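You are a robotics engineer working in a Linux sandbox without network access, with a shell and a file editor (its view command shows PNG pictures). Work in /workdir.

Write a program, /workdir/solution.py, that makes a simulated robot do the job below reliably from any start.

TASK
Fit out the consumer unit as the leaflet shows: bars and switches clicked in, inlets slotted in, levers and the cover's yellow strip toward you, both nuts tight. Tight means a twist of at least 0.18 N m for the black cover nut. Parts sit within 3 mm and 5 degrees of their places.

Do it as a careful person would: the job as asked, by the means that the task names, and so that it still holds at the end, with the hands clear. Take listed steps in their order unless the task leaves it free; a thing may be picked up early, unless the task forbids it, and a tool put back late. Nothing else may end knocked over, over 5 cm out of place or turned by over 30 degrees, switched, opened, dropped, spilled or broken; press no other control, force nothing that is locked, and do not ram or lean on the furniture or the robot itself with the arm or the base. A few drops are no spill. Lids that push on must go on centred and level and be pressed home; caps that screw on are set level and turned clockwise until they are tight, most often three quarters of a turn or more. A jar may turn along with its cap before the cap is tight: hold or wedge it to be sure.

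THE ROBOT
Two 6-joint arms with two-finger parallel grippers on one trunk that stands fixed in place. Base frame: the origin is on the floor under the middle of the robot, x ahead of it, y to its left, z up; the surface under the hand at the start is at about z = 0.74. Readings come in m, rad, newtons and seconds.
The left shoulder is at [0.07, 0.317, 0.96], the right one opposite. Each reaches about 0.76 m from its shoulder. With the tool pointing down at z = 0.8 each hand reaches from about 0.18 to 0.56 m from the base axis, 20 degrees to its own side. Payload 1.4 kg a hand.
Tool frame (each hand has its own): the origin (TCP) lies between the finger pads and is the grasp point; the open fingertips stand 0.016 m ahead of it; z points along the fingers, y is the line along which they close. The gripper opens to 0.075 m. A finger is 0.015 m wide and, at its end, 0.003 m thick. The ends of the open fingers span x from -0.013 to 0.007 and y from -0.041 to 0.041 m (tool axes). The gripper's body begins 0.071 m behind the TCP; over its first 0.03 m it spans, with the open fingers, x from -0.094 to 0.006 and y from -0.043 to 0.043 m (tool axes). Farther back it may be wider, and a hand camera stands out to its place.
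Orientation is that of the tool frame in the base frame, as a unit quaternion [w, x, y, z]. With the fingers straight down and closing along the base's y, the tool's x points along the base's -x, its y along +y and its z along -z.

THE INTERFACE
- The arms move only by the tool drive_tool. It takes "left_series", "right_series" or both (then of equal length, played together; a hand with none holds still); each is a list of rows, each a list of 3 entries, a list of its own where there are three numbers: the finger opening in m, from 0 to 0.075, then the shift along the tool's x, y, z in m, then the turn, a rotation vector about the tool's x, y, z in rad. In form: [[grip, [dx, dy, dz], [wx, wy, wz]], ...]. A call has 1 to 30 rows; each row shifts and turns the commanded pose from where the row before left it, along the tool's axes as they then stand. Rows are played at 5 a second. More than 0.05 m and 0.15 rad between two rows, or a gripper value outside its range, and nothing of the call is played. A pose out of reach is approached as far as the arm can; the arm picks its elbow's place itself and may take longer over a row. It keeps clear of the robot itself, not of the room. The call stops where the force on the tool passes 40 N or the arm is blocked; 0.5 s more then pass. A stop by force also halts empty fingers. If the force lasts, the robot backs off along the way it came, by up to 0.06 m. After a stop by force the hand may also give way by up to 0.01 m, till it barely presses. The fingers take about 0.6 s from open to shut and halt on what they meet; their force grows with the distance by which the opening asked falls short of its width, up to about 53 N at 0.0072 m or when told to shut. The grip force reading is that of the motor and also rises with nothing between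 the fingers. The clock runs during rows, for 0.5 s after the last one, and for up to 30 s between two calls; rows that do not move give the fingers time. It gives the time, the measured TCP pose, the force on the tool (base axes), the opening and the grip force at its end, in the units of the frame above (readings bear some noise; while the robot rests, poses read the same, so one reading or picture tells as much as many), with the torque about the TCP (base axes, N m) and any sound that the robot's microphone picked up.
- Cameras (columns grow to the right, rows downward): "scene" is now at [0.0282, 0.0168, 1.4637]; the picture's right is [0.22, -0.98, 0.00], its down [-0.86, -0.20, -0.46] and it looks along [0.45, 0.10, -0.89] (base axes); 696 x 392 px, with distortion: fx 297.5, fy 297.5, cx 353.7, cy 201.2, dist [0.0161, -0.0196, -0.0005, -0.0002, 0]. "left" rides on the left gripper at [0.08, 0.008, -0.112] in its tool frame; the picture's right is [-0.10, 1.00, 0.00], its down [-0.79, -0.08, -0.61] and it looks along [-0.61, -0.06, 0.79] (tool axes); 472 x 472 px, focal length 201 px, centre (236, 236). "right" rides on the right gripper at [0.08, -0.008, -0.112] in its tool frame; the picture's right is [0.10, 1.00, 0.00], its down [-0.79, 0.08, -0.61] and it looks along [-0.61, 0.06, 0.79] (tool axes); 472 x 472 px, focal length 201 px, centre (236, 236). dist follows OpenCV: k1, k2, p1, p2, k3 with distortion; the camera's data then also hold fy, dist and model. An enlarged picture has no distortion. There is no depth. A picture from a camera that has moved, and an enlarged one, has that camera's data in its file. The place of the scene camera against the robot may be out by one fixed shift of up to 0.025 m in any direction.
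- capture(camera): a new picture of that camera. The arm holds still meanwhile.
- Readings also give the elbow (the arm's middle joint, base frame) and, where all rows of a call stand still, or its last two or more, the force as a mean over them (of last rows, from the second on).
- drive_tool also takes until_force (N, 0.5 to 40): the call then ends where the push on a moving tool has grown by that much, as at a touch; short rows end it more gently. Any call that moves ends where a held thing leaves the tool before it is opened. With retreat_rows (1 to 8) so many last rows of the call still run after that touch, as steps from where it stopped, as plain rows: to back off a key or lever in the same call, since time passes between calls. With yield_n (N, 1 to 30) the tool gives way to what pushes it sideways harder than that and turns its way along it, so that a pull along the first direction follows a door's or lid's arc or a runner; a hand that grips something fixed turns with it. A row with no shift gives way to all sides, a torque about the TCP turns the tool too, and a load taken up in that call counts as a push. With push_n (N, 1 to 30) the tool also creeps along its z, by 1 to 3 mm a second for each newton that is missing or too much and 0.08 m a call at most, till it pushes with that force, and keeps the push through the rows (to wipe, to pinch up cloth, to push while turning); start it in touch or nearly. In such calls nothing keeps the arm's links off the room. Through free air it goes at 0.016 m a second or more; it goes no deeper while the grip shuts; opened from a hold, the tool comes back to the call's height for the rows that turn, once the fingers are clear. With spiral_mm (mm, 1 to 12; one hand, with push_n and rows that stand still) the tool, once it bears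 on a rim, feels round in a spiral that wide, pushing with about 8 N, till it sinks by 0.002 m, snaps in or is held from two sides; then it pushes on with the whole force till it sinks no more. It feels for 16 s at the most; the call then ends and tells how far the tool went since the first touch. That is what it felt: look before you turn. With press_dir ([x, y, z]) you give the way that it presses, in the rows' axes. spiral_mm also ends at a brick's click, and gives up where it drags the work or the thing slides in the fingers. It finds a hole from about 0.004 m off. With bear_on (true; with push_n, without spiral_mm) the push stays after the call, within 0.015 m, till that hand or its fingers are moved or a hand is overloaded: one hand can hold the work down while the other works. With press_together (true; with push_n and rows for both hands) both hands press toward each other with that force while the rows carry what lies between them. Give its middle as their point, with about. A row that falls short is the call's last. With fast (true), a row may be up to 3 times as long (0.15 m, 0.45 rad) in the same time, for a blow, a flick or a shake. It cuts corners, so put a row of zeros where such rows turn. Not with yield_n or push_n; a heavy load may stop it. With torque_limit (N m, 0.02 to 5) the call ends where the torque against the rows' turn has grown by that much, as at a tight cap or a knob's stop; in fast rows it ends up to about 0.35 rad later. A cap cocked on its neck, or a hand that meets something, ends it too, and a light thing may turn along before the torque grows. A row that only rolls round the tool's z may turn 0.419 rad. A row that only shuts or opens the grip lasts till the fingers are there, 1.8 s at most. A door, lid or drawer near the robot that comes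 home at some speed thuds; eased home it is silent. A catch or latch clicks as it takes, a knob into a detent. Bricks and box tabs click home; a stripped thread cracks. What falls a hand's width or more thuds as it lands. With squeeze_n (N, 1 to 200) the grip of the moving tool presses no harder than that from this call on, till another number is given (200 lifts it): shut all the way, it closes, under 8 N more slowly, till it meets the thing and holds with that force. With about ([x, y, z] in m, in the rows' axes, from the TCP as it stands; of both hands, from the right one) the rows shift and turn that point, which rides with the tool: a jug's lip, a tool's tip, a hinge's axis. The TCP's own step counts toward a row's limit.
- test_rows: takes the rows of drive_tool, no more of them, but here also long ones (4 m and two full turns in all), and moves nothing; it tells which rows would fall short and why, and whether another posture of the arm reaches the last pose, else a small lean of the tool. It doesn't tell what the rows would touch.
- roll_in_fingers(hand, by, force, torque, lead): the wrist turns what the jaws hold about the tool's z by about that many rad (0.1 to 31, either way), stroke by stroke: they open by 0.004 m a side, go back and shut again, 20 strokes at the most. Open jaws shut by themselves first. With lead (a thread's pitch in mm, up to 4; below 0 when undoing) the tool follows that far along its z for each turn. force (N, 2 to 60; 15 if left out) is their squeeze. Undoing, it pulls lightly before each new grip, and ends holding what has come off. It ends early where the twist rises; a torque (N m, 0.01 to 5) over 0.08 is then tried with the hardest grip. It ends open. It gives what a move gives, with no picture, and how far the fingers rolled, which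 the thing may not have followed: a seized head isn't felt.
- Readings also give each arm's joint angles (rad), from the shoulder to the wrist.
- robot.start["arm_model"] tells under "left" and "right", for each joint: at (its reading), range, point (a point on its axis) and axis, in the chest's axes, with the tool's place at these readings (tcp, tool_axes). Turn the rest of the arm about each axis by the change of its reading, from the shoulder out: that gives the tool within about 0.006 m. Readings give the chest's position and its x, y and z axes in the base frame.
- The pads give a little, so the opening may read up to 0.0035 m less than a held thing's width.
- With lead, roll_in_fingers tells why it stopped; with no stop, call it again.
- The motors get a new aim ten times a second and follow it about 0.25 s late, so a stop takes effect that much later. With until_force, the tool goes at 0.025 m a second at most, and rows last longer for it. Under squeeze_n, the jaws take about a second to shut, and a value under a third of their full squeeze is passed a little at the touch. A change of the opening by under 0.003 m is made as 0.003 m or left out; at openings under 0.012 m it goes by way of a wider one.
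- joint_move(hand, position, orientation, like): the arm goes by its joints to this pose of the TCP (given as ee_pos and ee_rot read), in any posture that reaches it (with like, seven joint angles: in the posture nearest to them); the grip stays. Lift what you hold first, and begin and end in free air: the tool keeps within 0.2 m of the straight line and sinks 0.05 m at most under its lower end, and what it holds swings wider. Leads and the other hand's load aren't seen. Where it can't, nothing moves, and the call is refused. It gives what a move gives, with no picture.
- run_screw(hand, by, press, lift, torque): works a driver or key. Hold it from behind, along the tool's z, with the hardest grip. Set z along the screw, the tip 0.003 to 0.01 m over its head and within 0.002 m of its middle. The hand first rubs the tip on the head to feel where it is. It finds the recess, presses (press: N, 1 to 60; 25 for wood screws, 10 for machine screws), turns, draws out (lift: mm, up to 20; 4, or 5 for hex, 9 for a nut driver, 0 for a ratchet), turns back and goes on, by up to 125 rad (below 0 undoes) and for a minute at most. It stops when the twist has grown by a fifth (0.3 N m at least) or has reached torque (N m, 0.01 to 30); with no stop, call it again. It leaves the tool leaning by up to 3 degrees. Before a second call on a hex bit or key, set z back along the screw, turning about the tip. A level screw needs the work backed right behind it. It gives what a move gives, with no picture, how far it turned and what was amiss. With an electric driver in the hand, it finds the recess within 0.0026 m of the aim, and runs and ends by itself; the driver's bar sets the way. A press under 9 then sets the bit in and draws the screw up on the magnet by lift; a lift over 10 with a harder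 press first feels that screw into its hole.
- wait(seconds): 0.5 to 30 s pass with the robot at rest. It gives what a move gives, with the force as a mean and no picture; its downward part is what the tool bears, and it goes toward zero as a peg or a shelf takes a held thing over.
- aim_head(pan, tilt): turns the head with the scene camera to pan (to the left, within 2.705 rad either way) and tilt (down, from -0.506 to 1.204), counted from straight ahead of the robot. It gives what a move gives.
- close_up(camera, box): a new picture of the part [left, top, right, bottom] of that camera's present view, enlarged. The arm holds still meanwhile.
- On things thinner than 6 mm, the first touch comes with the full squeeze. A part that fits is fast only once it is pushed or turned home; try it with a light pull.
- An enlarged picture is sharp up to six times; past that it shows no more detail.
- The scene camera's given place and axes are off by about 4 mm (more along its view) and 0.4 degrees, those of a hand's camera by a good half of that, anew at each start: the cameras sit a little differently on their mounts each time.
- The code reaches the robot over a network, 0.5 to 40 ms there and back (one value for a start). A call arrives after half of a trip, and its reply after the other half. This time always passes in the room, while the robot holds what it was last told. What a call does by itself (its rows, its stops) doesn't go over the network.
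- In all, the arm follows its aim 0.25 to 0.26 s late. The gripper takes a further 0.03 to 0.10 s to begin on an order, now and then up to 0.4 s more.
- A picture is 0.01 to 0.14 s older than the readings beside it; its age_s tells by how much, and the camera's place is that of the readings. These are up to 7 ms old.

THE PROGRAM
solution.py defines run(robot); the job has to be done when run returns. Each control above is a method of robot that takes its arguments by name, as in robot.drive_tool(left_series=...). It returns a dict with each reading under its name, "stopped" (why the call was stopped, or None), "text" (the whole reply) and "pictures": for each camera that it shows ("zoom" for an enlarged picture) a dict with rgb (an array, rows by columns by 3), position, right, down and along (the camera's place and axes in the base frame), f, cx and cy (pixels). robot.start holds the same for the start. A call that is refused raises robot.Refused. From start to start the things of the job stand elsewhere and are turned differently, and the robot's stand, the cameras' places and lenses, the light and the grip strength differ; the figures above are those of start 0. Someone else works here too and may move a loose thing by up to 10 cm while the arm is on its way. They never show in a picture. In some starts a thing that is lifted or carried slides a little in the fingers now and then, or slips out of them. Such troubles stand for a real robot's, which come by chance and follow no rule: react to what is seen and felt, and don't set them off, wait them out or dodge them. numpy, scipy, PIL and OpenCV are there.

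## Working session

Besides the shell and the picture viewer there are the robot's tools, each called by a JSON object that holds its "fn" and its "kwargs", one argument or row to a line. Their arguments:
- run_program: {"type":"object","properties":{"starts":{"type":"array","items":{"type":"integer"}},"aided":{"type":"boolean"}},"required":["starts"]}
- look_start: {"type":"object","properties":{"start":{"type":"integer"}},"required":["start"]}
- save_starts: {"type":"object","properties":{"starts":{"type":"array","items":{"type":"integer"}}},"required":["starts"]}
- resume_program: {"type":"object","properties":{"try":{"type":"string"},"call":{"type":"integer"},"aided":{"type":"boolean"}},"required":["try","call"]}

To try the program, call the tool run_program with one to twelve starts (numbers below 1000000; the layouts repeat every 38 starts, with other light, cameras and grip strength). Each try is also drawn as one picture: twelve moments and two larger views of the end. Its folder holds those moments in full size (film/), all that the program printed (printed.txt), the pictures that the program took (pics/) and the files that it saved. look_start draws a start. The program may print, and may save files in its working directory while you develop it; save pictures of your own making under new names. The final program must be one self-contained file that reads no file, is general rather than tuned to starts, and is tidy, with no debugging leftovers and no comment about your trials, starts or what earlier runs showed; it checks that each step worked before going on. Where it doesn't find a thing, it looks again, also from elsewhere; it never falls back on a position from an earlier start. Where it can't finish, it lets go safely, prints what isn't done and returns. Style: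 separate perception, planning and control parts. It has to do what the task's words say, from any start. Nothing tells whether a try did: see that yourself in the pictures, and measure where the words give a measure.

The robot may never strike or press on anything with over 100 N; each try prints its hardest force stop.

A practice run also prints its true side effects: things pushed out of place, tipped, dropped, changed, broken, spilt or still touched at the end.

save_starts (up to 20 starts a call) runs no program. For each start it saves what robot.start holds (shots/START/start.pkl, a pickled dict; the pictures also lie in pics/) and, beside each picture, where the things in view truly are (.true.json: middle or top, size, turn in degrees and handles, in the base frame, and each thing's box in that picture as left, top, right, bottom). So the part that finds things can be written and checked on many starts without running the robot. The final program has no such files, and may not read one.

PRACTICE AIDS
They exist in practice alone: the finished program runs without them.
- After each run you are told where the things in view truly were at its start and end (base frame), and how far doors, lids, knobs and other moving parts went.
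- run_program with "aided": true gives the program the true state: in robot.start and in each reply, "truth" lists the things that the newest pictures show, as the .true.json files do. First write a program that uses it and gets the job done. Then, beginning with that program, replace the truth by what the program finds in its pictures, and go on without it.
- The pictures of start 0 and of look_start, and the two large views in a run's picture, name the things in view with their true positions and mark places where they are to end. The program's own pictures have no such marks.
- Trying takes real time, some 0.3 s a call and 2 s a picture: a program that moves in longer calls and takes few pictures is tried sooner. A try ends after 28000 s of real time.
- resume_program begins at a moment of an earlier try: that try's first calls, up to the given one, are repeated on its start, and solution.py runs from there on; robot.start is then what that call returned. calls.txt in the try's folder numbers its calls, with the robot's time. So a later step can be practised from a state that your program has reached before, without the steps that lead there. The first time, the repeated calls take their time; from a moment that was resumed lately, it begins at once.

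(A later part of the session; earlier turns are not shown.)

```bash
cd /workdir/dev && wc -l src/*.py && cat src/j_job.py
```

```text
# NOTES (dev only)
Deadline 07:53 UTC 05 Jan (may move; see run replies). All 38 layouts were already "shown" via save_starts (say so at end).
Leaflet order: 2) bars L->R green, blue, blue (front holders, screws up) 3) 4 inlets (back slots) 4) red main (slots1-2)+RCD (3-4)
5) 3 breakers 6) RCD 7) 3 breakers 8) cover (yellow strip toward robot) 9) 2 nuts on posts. Levers toward robot.
Truth lists only 16 things (no nuts, no base, only one of the 2 blue bars). shots/N = saved starts 0..39; dev/truth.py; dev/mont.py (montage).
Bars nearly always lie on side; wide switches mostly on side; breakers upright yaw -137..-47; inlets upright any yaw; cover any yaw, right side.
Parts lie up to 0.76 m from the left shoulder (top-down reach ~0.55) -> tilted grasps needed. Table z=0.74, always wood.
   173 src/a_geom.py
   113 src/b_shapes.py
   118 src/c_models.py
   278 src/d_vision.py
   286 src/e_detect.py
   109 src/f_track.py
    85 src/g_world.py
   400 src/h_plan.py
   283 src/i_arm.py
   491 src/j_job.py
  2336 total


# ======================================================================================
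# Control: the job
# ======================================================================================

Step = collections.namedtuple("Step", "name kind place mouth")  # mouth: the height at which it meets its guides


def leaflet_steps():
    """The parts in the leaflet's order, with their places in the unit's frame."""
    rows = [(kind, (x, BAR_Y, FLOOR), 6) for kind, x in zip(("earth bar", "neutral bar", "neutral bar"), BAR_X)]
    rows += [("inlet", (x, INLET_Y, FLOOR), 23.3) for x in INLET_X]
    used = 0
    for kind in ["main switch"] + (["leakage switch"] + ["breaker"] * 3) * 2:
        modules = 2 if kind in WIDE_SWITCHES else 1
        rows.append((kind, ((used + modules / 2 - 6) * PITCH, 0, RAIL_SEAT), 5.5))
        used += modules
    rows += [("cover", (0, 0, COVER_SEAT), 16.5)]
    rows += [("nut", (side * POST_X, 0, THREAD_START), STUD_TOP - THREAD_START) for side in SIDES]
    return [Step("%s (part %d)" % (kind, k + 1), kind, pose(np.array(place) * MM), mouth * MM)
            for k, (kind, place, mouth) in enumerate(rows)]


def raised(T, height):
    return shifted(T, height * EZ)


class Job:
    PARKED = (115 * DEG, 0.05, 0.2, 1.3, 0, 0)
    READY = (-0.5, 0.05, 0.3, 1.2, 0, 0)
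    NUT_SQUEEZE, NUT_TORQUE = 36, 0.3  # with this squeeze the fingers slip before the thread can strip

    def __init__(self, robot):
        self.robot, self.steps = robot, leaflet_steps()
        self.arms = {hand: Arm(robot, hand) for hand in HANDS}
        self.arm = None

    def begin(self):
        for arm in self.arms.values():
            arm.jump(self.posture(arm, self.PARKED))
        self.head = Head(self.robot)
        picture, kinds = self.head.picture(), [step.kind for step in self.steps]
        self.world = World(*survey(picture, kinds), kinds)
        self.head.T = picture.T
        say("survey", len(self.world.bodies), keep(picture, Outline(picture, self.world.bodies)))
        if self.missing():
            self.find_in(Finder(picture))
        self.planner = Planner(self.world, {hand: arm.model for hand, arm in self.arms.items()})
        for hand in HANDS[::-1]:
            self.get_to_know(hand)
        self.search_with_hands(picture)

    @staticmethod
    def posture(arm, left_angles):
        return np.array(left_angles) * (1 if arm.hand == "left" else (-1, 1, 1, 1, -1, -1))

    def use(self, hand):
        """Makes this hand the working one; the other keeps out of the way."""
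        if self.arm and self.arm.hand != hand:
            self.travel(self.posture(self.arm, self.PARKED))
            self.arm.adrift = True  # a stop of the other arm changes this one's command, too
        self.arm = self.arms.get(hand)

    def get_to_know(self, hand):
        """Finds where a hand truly is, from postures that are far apart."""
        self.use(hand)
        arm = self.arm
        self.travel(self.posture(arm, self.READY))
        arm.find_own_fingers()
        marks = [apply(body.T, body.shape.points[:int(150 * body.shape.radius)]) for body in self.world.bodies if body.kind != "leaflet"]
        postures, in_view = self.router(arm).viewpoints(arm.mount, np.vstack(marks))
        postures = list(postures[in_view.sum(1) > 25][:40])
        for _ in range(min(9, len(postures))):
            doubts = np.array([np.linalg.norm(arm.model.doubt(q)[:3]) for q in postures])
            if doubts.max() < 2.7 * MM:
                return
            self.travel(postures.pop(np.argmax(np.log(doubts) - 0.1 * np.abs(np.array(postures) - arm.q).sum(1))))
            arm.look(self.world, wide=True)
        raise Trouble("the %s hand's camera does not show the things where they should be" % hand)

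    def router(self, arm):
        load = apply(arm.hold, arm.held.shape.points[:150]) if arm.held else np.zeros((0, 3))
        return Router(self.world, arm.model, max(arm.opening, arm.grip), load)

    def travel(self, q):
        arm = self.arm
        if arm.adrift:
            with contextlib.suppress(self.robot.Refused):
                arm.jump(arm.q)
        way = self.router(arm).way(arm.q, q)
        if way is None:
            raise Trouble("there is no free way for the %s arm" % arm.hand)
        arm.follow(way)

    def look(self, target=None):
        return self.arm.look(self.world, target)

    def missing(self):
        return self.world.missing(arm.held for arm in self.arms.values() if arm.held)

    def find_in(self, finder, occluders=()):
        found = finder.find(self.missing(), self.world.bodies + list(occluders), thorough=True)
        say("  found", [(b.kind, b.middle / MM, b.T[2, :3], b.q) for b in found], keep(finder.picture, Outline(finder.picture, self.world.bodies + found)))
        self.world.bodies += found
        sort_wide_switches(self.world.loose())

    def search_with_hands(self, scene, views=8):
        """Looks for missing things with the hands' cameras, in the likeliest places first."""
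        spots, weights = self.world.hiding_places(scene)
        for _ in range(views):
            if not self.missing():
                break
            options = []
            for arm in self.arms.values():
                postures, in_view = self.router(arm).viewpoints(arm.mount, spots, 600)
                cameras = (arm.model.rough_chain(postures)[2] @ arm.mount)[:, None, :3, 3]
                worth = (in_view * unit(cameras - spots)[..., 2] ** 3) @ weights * (1.5 if arm is self.arm else 1)
                options.append((worth.max(), arm.hand, postures[worth.argmax()]))
            _, hand, posture = max(options, key=lambda option: option[0])
            self.use(hand)
            self.travel(posture)
            picture = self.look().picture
            self.find_in(Finder(picture, picture.T[:2, 3] - 0.35, picture.T[:2, 3] + 0.35), self.arm.fingers())
            weights *= np.where(self.world.spots_in_view(picture, spots), 0.2, 1) * np.where(picture.holds(picture.project(spots)), 0.6, 1)
        self.world.lost_at = []

    def take_stock(self):
        """Checks all things on the table anew and searches for those that are missing."""
        self.use(None)
        picture = self.head.picture()
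        self.world.review(picture)
        self.find_in(Finder(picture))
        self.search_with_hands(picture)

    def look_around(self, target=None):
        """Looks with the hand's and the scene camera before the hand goes down."""
        fit = self.look(target)
        for picture in [fit.picture] * fit.good + [self.head.picture(2, 1)]:
            self.world.notice_gaps(picture)
        if self.world.lost_at and self.missing():
            raise Trouble("a %s is no longer where it was" % self.missing()[0])
        if fit.bad:
            self.planner.shunned.append((self.arm.hand, raised(self.arm.pose, -Planner.LIFT)))
            raise Trouble("the %s hand's camera does not show the things where they should be" % self.arm.hand)
        return fit

    def carry(self, *poses, **options):
        """Brings the held thing through these poses."""
        self.arm.move(*(T @ inv(self.arm.hold) for T in poses), **options)

    def off(self, T):
        """Where the held thing is in the frame of a pose."""
        return (inv(T) @ self.arm.held_pose)[:3, 3]

    def identify(self, body, fit):
        """Makes sure of a loose thing's place, and of a switch's kind and side; tells whether these were as known."""
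        kind, T = body.kind, body.T
        others = near(body, self.world.bodies) + self.arm.fingers()
        if fit.support(body)[0] < 0.65 and refit_resting(fit.picture, body, others) < 0.55:
            self.world.lose(body)
            self.find_in(Finder(fit.picture, body.middle[:2] - 0.2, body.middle[:2] + 0.2), self.arm.fingers())
            if self.missing():
                raise Trouble("the %s is not where it should be" % kind)
            self.world.lost_at = []
            return False
        if kind in SWITCHES:
            read_lever(fit.picture, body, others)
            sort_wide_switches(self.world.loose())
        return body.kind == kind and gap(body.T, T)[1] < 1

    def pick(self, body, move):
        """Lifts a thing; gives False if it has to be planned anew."""
        body.T, grasp = move.source, inv(move.source) @ move.pick
        self.use(move.hand)
        arm = self.arm
        arm.grip = move.opening
        self.travel(arm.joints_for(raised(body.T @ grasp, Planner.LIFT)))
        if not self.identify(body, self.look_around(body)):
            return False
        arm.move(raised(body.T @ grasp, 0.035), body.T @ grasp)
        self.look(body)
        say("  at", err(body.T @ grasp, arm.pose))
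        if 1.5 * MM < gap(arm.pose, body.T @ grasp)[0] < 7 * MM:
            arm.move(body.T @ grasp)
        if gap(arm.pose, body.T @ grasp)[0] > 4 * MM:
            self.planner.shunned.append((arm.hand, move.pick))
            raise Trouble("the fingers did not get round the %s" % body.kind)
        arm.set_grip(0)
        if not -4 * MM < arm.opening - move.width < 2 * MM:
            self.planner.shunned.append((arm.hand, move.pick))
            say("  opening", arm.opening / MM)
            if arm.opening > 6 * MM and arm.kinematics.bend(arm.q) < 0.7:
                arm.move(shifted(arm.pose, 0.03 * unit((arm.kinematics.root - body.middle) * (1, 1, 0))), touching=True)
            arm.set_grip(max(arm.opening + 2 * FINGER_GAP, move.opening))
            raise Trouble("the fingers did not close on the %s" % body.kind)
        self.world.bodies = [other for other in self.world.bodies if other is not body]
        self.taken = Body(body.kind, body.T), move.grasp
        miss = inv(arm.pose) @ body.T @ grasp
        grasp = grasps_of(body.kind).T[move.grasp[1:]]
        body.T = arm.pose @ pose(miss[:3, 3] * (1, 0, 1), rot(rotvec(miss) * EY)) @ inv(grasp)
        arm.take(body)
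        clear = shifted(arm.pose, self.world.way_out(body))
        arm.move(clear, raised(clear, Planner.LIFT))
        self.look()
        say("  hold", err(np.eye(4), arm.hold @ grasp), arm.opening / MM, 'w', arm.lag.values[-1])
        return True

    def let_go(self, room=FINGER_GAP):
        arm, body = self.arm, self.arm.held
        body.T = arm.held_pose
        arm.set_grip(arm.opening + 2 * room)
        arm.take(None)
        self.world.bodies.append(body)
        arm.move(raised(arm.pose, Planner.LIFT))

    def set_down(self, move):
        arm, body = self.arm, self.arm.held
        self.travel(arm.joints_for(raised(move.place, Planner.LIFT)))
        self.look_around()
        T = move.place @ arm.hold
        T = raised(T, TABLE_Z - MM - apply(T, body.shape.corners)[..., 2].min())
        self.carry(T, touching=True)
        say("  down", err(T, arm.held_pose), 'w', arm.lag.values[-1])
        self.let_go()
        body.T = shifted(move.target, (body.middle - apply(move.target, body.shape.middle)) * (1, 1, 0))
        fit = self.look(body)
        say("  rests", fit.support(body))
        self.identify(body, fit)

    def hover(self, T, tolerance):
        """Brings the held thing to a pose in free air, as exactly as the joints allow."""
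        for _ in range(3):
            self.carry(T)
            say("  hover", err(T, self.arm.held_pose))
            if np.abs(self.off(T)[:2]).max() < tolerance:
                break

    def mount(self, step, move):
        arm, body, seat = self.arm, self.arm.held, move.target
        aside = self.world.unit.T[:3, 0] * 3.5 * MM * (body.kind in SWITCHES)
        self.travel(arm.joints_for(shifted(seat @ inv(arm.hold), 2 * aside + Planner.LIFT * EZ)))
        self.look()
        self.carry(shifted(seat, aside + max(0.035, step.mouth + 0.015) * EZ))
        self.look()
        checkpoint(self, "hover", step, move)
        if not self.insert(step, seat):
            self.planner.shunned.append((arm.hand, move.place))
            raise Trouble("the %s does not go into its place" % body.kind)
        self.let_go(FINGER_GAP + 0.06 * abs(seat[2, 1]))
        body.T, body.fixed = self.world.unit.T @ step.place, True
        if not self.sits(body, body.T) or body.kind in LATCHING and not self.close_latches():
            self.count_as_loose(body)
            raise Trouble("the %s has not stayed in its place" % body.kind)

    def count_as_loose(self, body):
        """Finds out how a part lies that is not in its seat."""
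        body.fixed = False
        picture = self.look().picture
        support = refit_tumbled(picture, body, near(body, self.world.bodies) + self.arm.fingers())
        say("  tumbled", support, err(self.world.unit.T, body.T), keep(picture, Outline(picture, [body], self.world.others(body))))
        if support < 0.55:
            self.world.lose(body)

    def snaps(self):
        return sum(arm.snaps for arm in self.arms.values())

    def close_latches(self):
        """Presses on the last parts until as many latches have been heard to take as there are parts."""
        parts = [body for body in self.world.bodies if body.fixed and body.kind in LATCHING]

        def lacking():
            return len(parts) - self.snaps() + sum(arm.pops for arm in self.arms.values())

        for part in parts[:-5:-1]:
            if lacking() > 0:
                self.press_home(part)
        say("  latches lacking", lacking())
        return lacking() <= 0

    def press_home(self, body):
        """Presses on a part with the shut fingers, clear of its lever and button."""
        spot = (0, 0, 26) if body.kind in BARS else (-5 * (body.kind == "leakage switch"), 9, 66)
        plan = self.planner.poke(apply(body.T, np.array(spot) * MM))
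        if plan:
            hand, tool = plan
            self.use(hand)
            self.arm.grip, snaps = 0, self.snaps()
            self.travel(self.arm.joints_for(raised(tool, 0.04)))
            self.look()
            say("  poke", hand, 'tilt %.0f' % (np.arccos(-tool[2, 2]) / DEG))
            self.arm.move(raised(tool, 0.015), tool, touching=True)
            self.press_until_snap(snaps, 2 * PAD)
            self.arm.move(raised(tool, 0.04))

    def proud(self, seat):
        """How far the higher end of the held thing is above its seat."""
        half = self.arm.held.shape.high[0]
        return apply(inv(seat) @ self.arm.held_pose, np.outer(SIDES, half * EX))[:, 2].max()

    def sits(self, body, seat):
        """Whether the hand's camera shows a thing in its seat, and not rather some way above it."""
        picture, twin = self.look().picture, Body(body.kind, seat)
        others, seated, high = near(body, self.world.bodies) + self.arm.fingers(), 0, 0
        for twin.T in (raised(seat, height * MM) for height in (0, 5, 10, 20)):
            freedom = Freedom([twin], twin.middle, (0.4 * MM, 0.4 * MM, 2 * MM))
            support = Fit([picture], [twin], [freedom], others, (8, 5, 3)).support()[0]
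            if twin.T[2, 3] - seat[2, 3] < 3 * MM:
                seated = max(seated, support)
            else:
                high = max(high, support)
        say("  sits", seated, high)
        return seated > max(0.25, high - 0.15)

    def insert(self, step, seat):
        """Tries to bring the held thing home from above; later tries aim against the misses and ever farther aside."""
        misses = np.zeros(3)
        for count in range(14 if step.kind in ("nut", "cover") else 6):
            aim = rot(2.4 * count * EZ) @ EX * 0.45 * MM * np.sqrt(count) - misses / (count + 1)
            snaps = self.snaps()
            self.lower_into_mouth(step, raised(seat @ pose(aim), step.mouth))
            say("  seen", err(seat, self.arm.held_pose), "bend", self.arm.kinematics.bend(self.arm.q))
            misses += 0.7 * np.clip(self.off(seat) - aim, -5 * MM, 5 * MM) * (1, 1, 0)
            if self.click_in(seat, snaps) if step.kind in LATCHING else self.slide_in(step, seat):
                return True
            self.carry(raised(seat, step.mouth + 12 * MM))
            self.look()
        return False

    def lower_into_mouth(self, step, T):
        if step.kind == "inlet":
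            self.rock_in(T)
        else:
            self.hover(raised(T, 5 * MM), 1.2 * MM if step.kind in LATCHING else 0.8 * MM)
            self.carry(raised(T, -7 * MM), speed=0.1, touching=True)
        self.look()

    def click_in(self, seat, snaps_before):
        """Presses the held part on until it snaps; a leaning one is only laid on, as it would jump the rail."""
        if self.snaps() == snaps_before:
            if np.abs(self.off(seat)[:2]).max() > 2.7 * MM or self.proud(seat) > 8 * MM:
                return False
            if seat[2, 1] > 0.02:
                return self.proud(seat) < 3 * MM
            self.press_until_snap(snaps_before, PAD)
        return self.snaps() > snaps_before

    def slide_in(self, step, seat):
        """Lowers the held part to its seat if its guides have taken it; an inlet may drop the last bit."""
        if np.abs(self.off(seat)[:2]).max() > 4.5 * MM or self.proud(seat) > step.mouth - 2 * MM:
            return False
        for depth in (2 * MM, 8 * MM):
            self.carry(raised(seat, -depth), speed=0.15, touching=True)
            say("  seat", err(seat, self.arm.held_pose))
            if self.proud(seat) < 2.5 * MM:
                return True
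        return step.kind == "inlet" and self.proud(seat) < 11 * MM

    def rock_in(self, T):
        """Dips one end of an inlet into its guide, leans it against that, and lets the other end follow."""
        def way(side):
            stages = ((-1.7, 11, 12), (-1.7, 0, 12), (3, -1, 12), (3, -4, 0), (0, -9, 0))  # mm out, mm up, degrees
            return np.array([T @ pose((side * x * MM, 0, z * MM), rot(side * angle * DEG * EY)) for x, z, angle in stages])

        def ease(poses):
            tool = poses[0] @ inv(self.arm.hold)
            return min(self.arm.model.rough_joints(tool)[1], 0.2) - 0.4 * tool[2, 2]

        above, *rest = max(map(way, SIDES), key=ease)
        self.hover(above, 1.2 * MM)
        self.carry(*rest, speed=0.15, touching=True)

    def press_until_snap(self, snaps_before, point):
        """Bears down ever harder at a point of the tool, and eases off again."""
        arm, start = self.arm, self.arm.command
        for k in range(8):
            if self.snaps() > snaps_before or np.linalg.norm(arm.force) > 32:
                break
            arm.push(-5 * EZ, point)
        say("  pressed", 5 * k, arm.force, self.snaps() > snaps_before)
        arm.send(np.linspace(arm.command, start, 5)[1:])

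    def tighten(self, nut):
        """Turns a nut down to the cover, and on until it has stopped the hand again and again or the fingers slip."""
        plan = self.planner.stroke(nut)
        if not plan:
            raise Trouble("no hand can turn the nut")
        hand, stroke = plan
        say("stroke", hand, len(stroke), 'tilt %.0f' % (np.arccos(-stroke[0, 2, 2]) / DEG))
        self.use(hand)
        self.arm.grip = 2 * (nut.shape.high[0] + FINGER_GAP)
        self.travel(self.arm.joints_for(raised(nut.T @ stroke[0], Planner.LIFT)))
        self.look()
        self.arm.move(nut.T @ stroke[0])
        turns, stops, last_turn = 0, 0, np.inf
        while turns < 14 and stops < 8:
            height = self.nut_height(nut)
            last_turn = min(last_turn, turns + (height + 0.7 * MM) / (THREAD_PITCH * MM)) if height < 1.5 * MM else np.inf
            if height < 1.2 * MM and (stops >= 4 or turns > last_turn):
                self.arm.move(raised(self.arm.pose, Planner.LIFT))
                return True
            turned_by, stopped = self.turn_once(nut, stroke)
            turns, stops = turns + turned_by, (stops + 1) * stopped
        raise Trouble("the nut does not get tight")

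    def nut_height(self, nut):
        """Measures how far a nut on its stud is above the cover."""
        picture = self.look().picture
        Fit([picture], [nut], [Freedom([nut], nut.middle, (0, 0, 3 * MM))], self.world.others(nut) + self.arm.fingers(), (12, 6, 3))
        return nut.T[2, 3] - self.world.unit.T[2, 3] - (COVER_SEAT + COVER_TOP) * MM

    def turn_once(self, nut, stroke):
        """Grips, turns, lets go and goes back; gives the turns made, and whether the torque stopped them."""
        arm, ajar = self.arm, self.arm.grip
        arm.set_grip(0, squeeze_n=self.NUT_SQUEEZE)
        try:
            if not 0.02 < arm.opening < 0.028:
                raise Trouble("the fingers did not close on the nut")
            stopped = arm.twist(raised(nut.T, -1.5 * MM) @ stroke, self.NUT_TORQUE)
            done = np.argmin([gap(arm.pose, T)[1] for T in nut.T @ stroke])
            say("  twist", stopped, done, 'h', (nut.T[2, 3] - self.world.unit.T[2, 3]) / MM - COVER_SEAT - COVER_TOP, err(nut.T @ stroke[done], arm.pose), arm.force, arm.reply[arm.hand + "_ft_torque"][2], arm.opening / MM)
        finally:
            arm.set_grip(ajar, squeeze_n=200)
        arm.move(*nut.T @ stroke[done::-1], speed=1.1)
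        return done / 24, stopped

    def choose(self, step):
        place = self.world.unit.T @ step.place
        options = [(move, body) for body in self.world.loose(step.kind) if (move := self.planner.first_move(body, place))]
        if not options:
            raise Trouble("no %s is within reach" % step.kind)
        move, body = min(options, key=lambda option: option[0].cost)
        keep = []
        while move and move.blockers:
            keep.append(body)
            body = move.blockers[0]
            move = self.planner.first_move(body, None, keep)
        if not move:
            raise Trouble("a %s is in the way" % body.kind)
        return body, move

    def recover(self):
        """Gets back to empty hands and a known table."""
        arm = self.arm
        if arm and arm.held and (arm.slipped or arm.opening < 3 * MM):
            arm.held.T = arm.held_pose
            self.world.lose(arm.held)
            arm.take(None)
            arm.set_grip(arm.opening + 2 * FINGER_GAP)
        if arm and arm.pose[2, 3] < TABLE_Z + 0.11:
            arm.move(raised(arm.pose, Planner.LIFT))
        self.take_stock()
        for arm in self.arms.values():
            if arm.held:
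                self.use(arm.hand)
                body, grasp = self.taken
                move = self.planner.first_move(body, grasp=grasp)
                if not move:
                    raise Trouble("there is no room to put the %s down" % body.kind)
                self.set_down(move)

    def advance(self, step):
        """Makes the next move for a step; gives the part once it is in its place."""
        checkpoint(self, "move", step)
        body, move = self.choose(step)
        say(step.name, "call", self.robot.n, body.kind, body.middle / MM, move.hand, move.cost, "final" * int(move.final), 'tilt %.0f' % (np.arccos(-move.pick[2, 2]) / DEG), move.width / MM, 'skew %.0f lean %.0f' % (self.planner.skew / DEG, move.target[2, 1] / DEG * move.final))
        if self.pick(body, move):
            if move.final:
                self.mount(step, move)
                return body
            self.set_down(move)

    def persist(self, action, subject):
        """Repeats an action until it gives a result, and recovers from what goes wrong on the way."""
        reason, troubled = "it takes too many moves", False
        for _ in range(14):
            try:
                if troubled:
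                    self.recover()
                    troubled = False
                if result := action(subject):
                    return result
            except Trouble as trouble:
                say("TROUBLE", trouble); count_trouble(subject)
                reason, troubled = str(trouble), True
        raise Trouble(reason)

    def do(self, step):
        part = self.persist(self.advance, step)
        if step.kind == "nut":
            self.persist(self.tighten, part)
```

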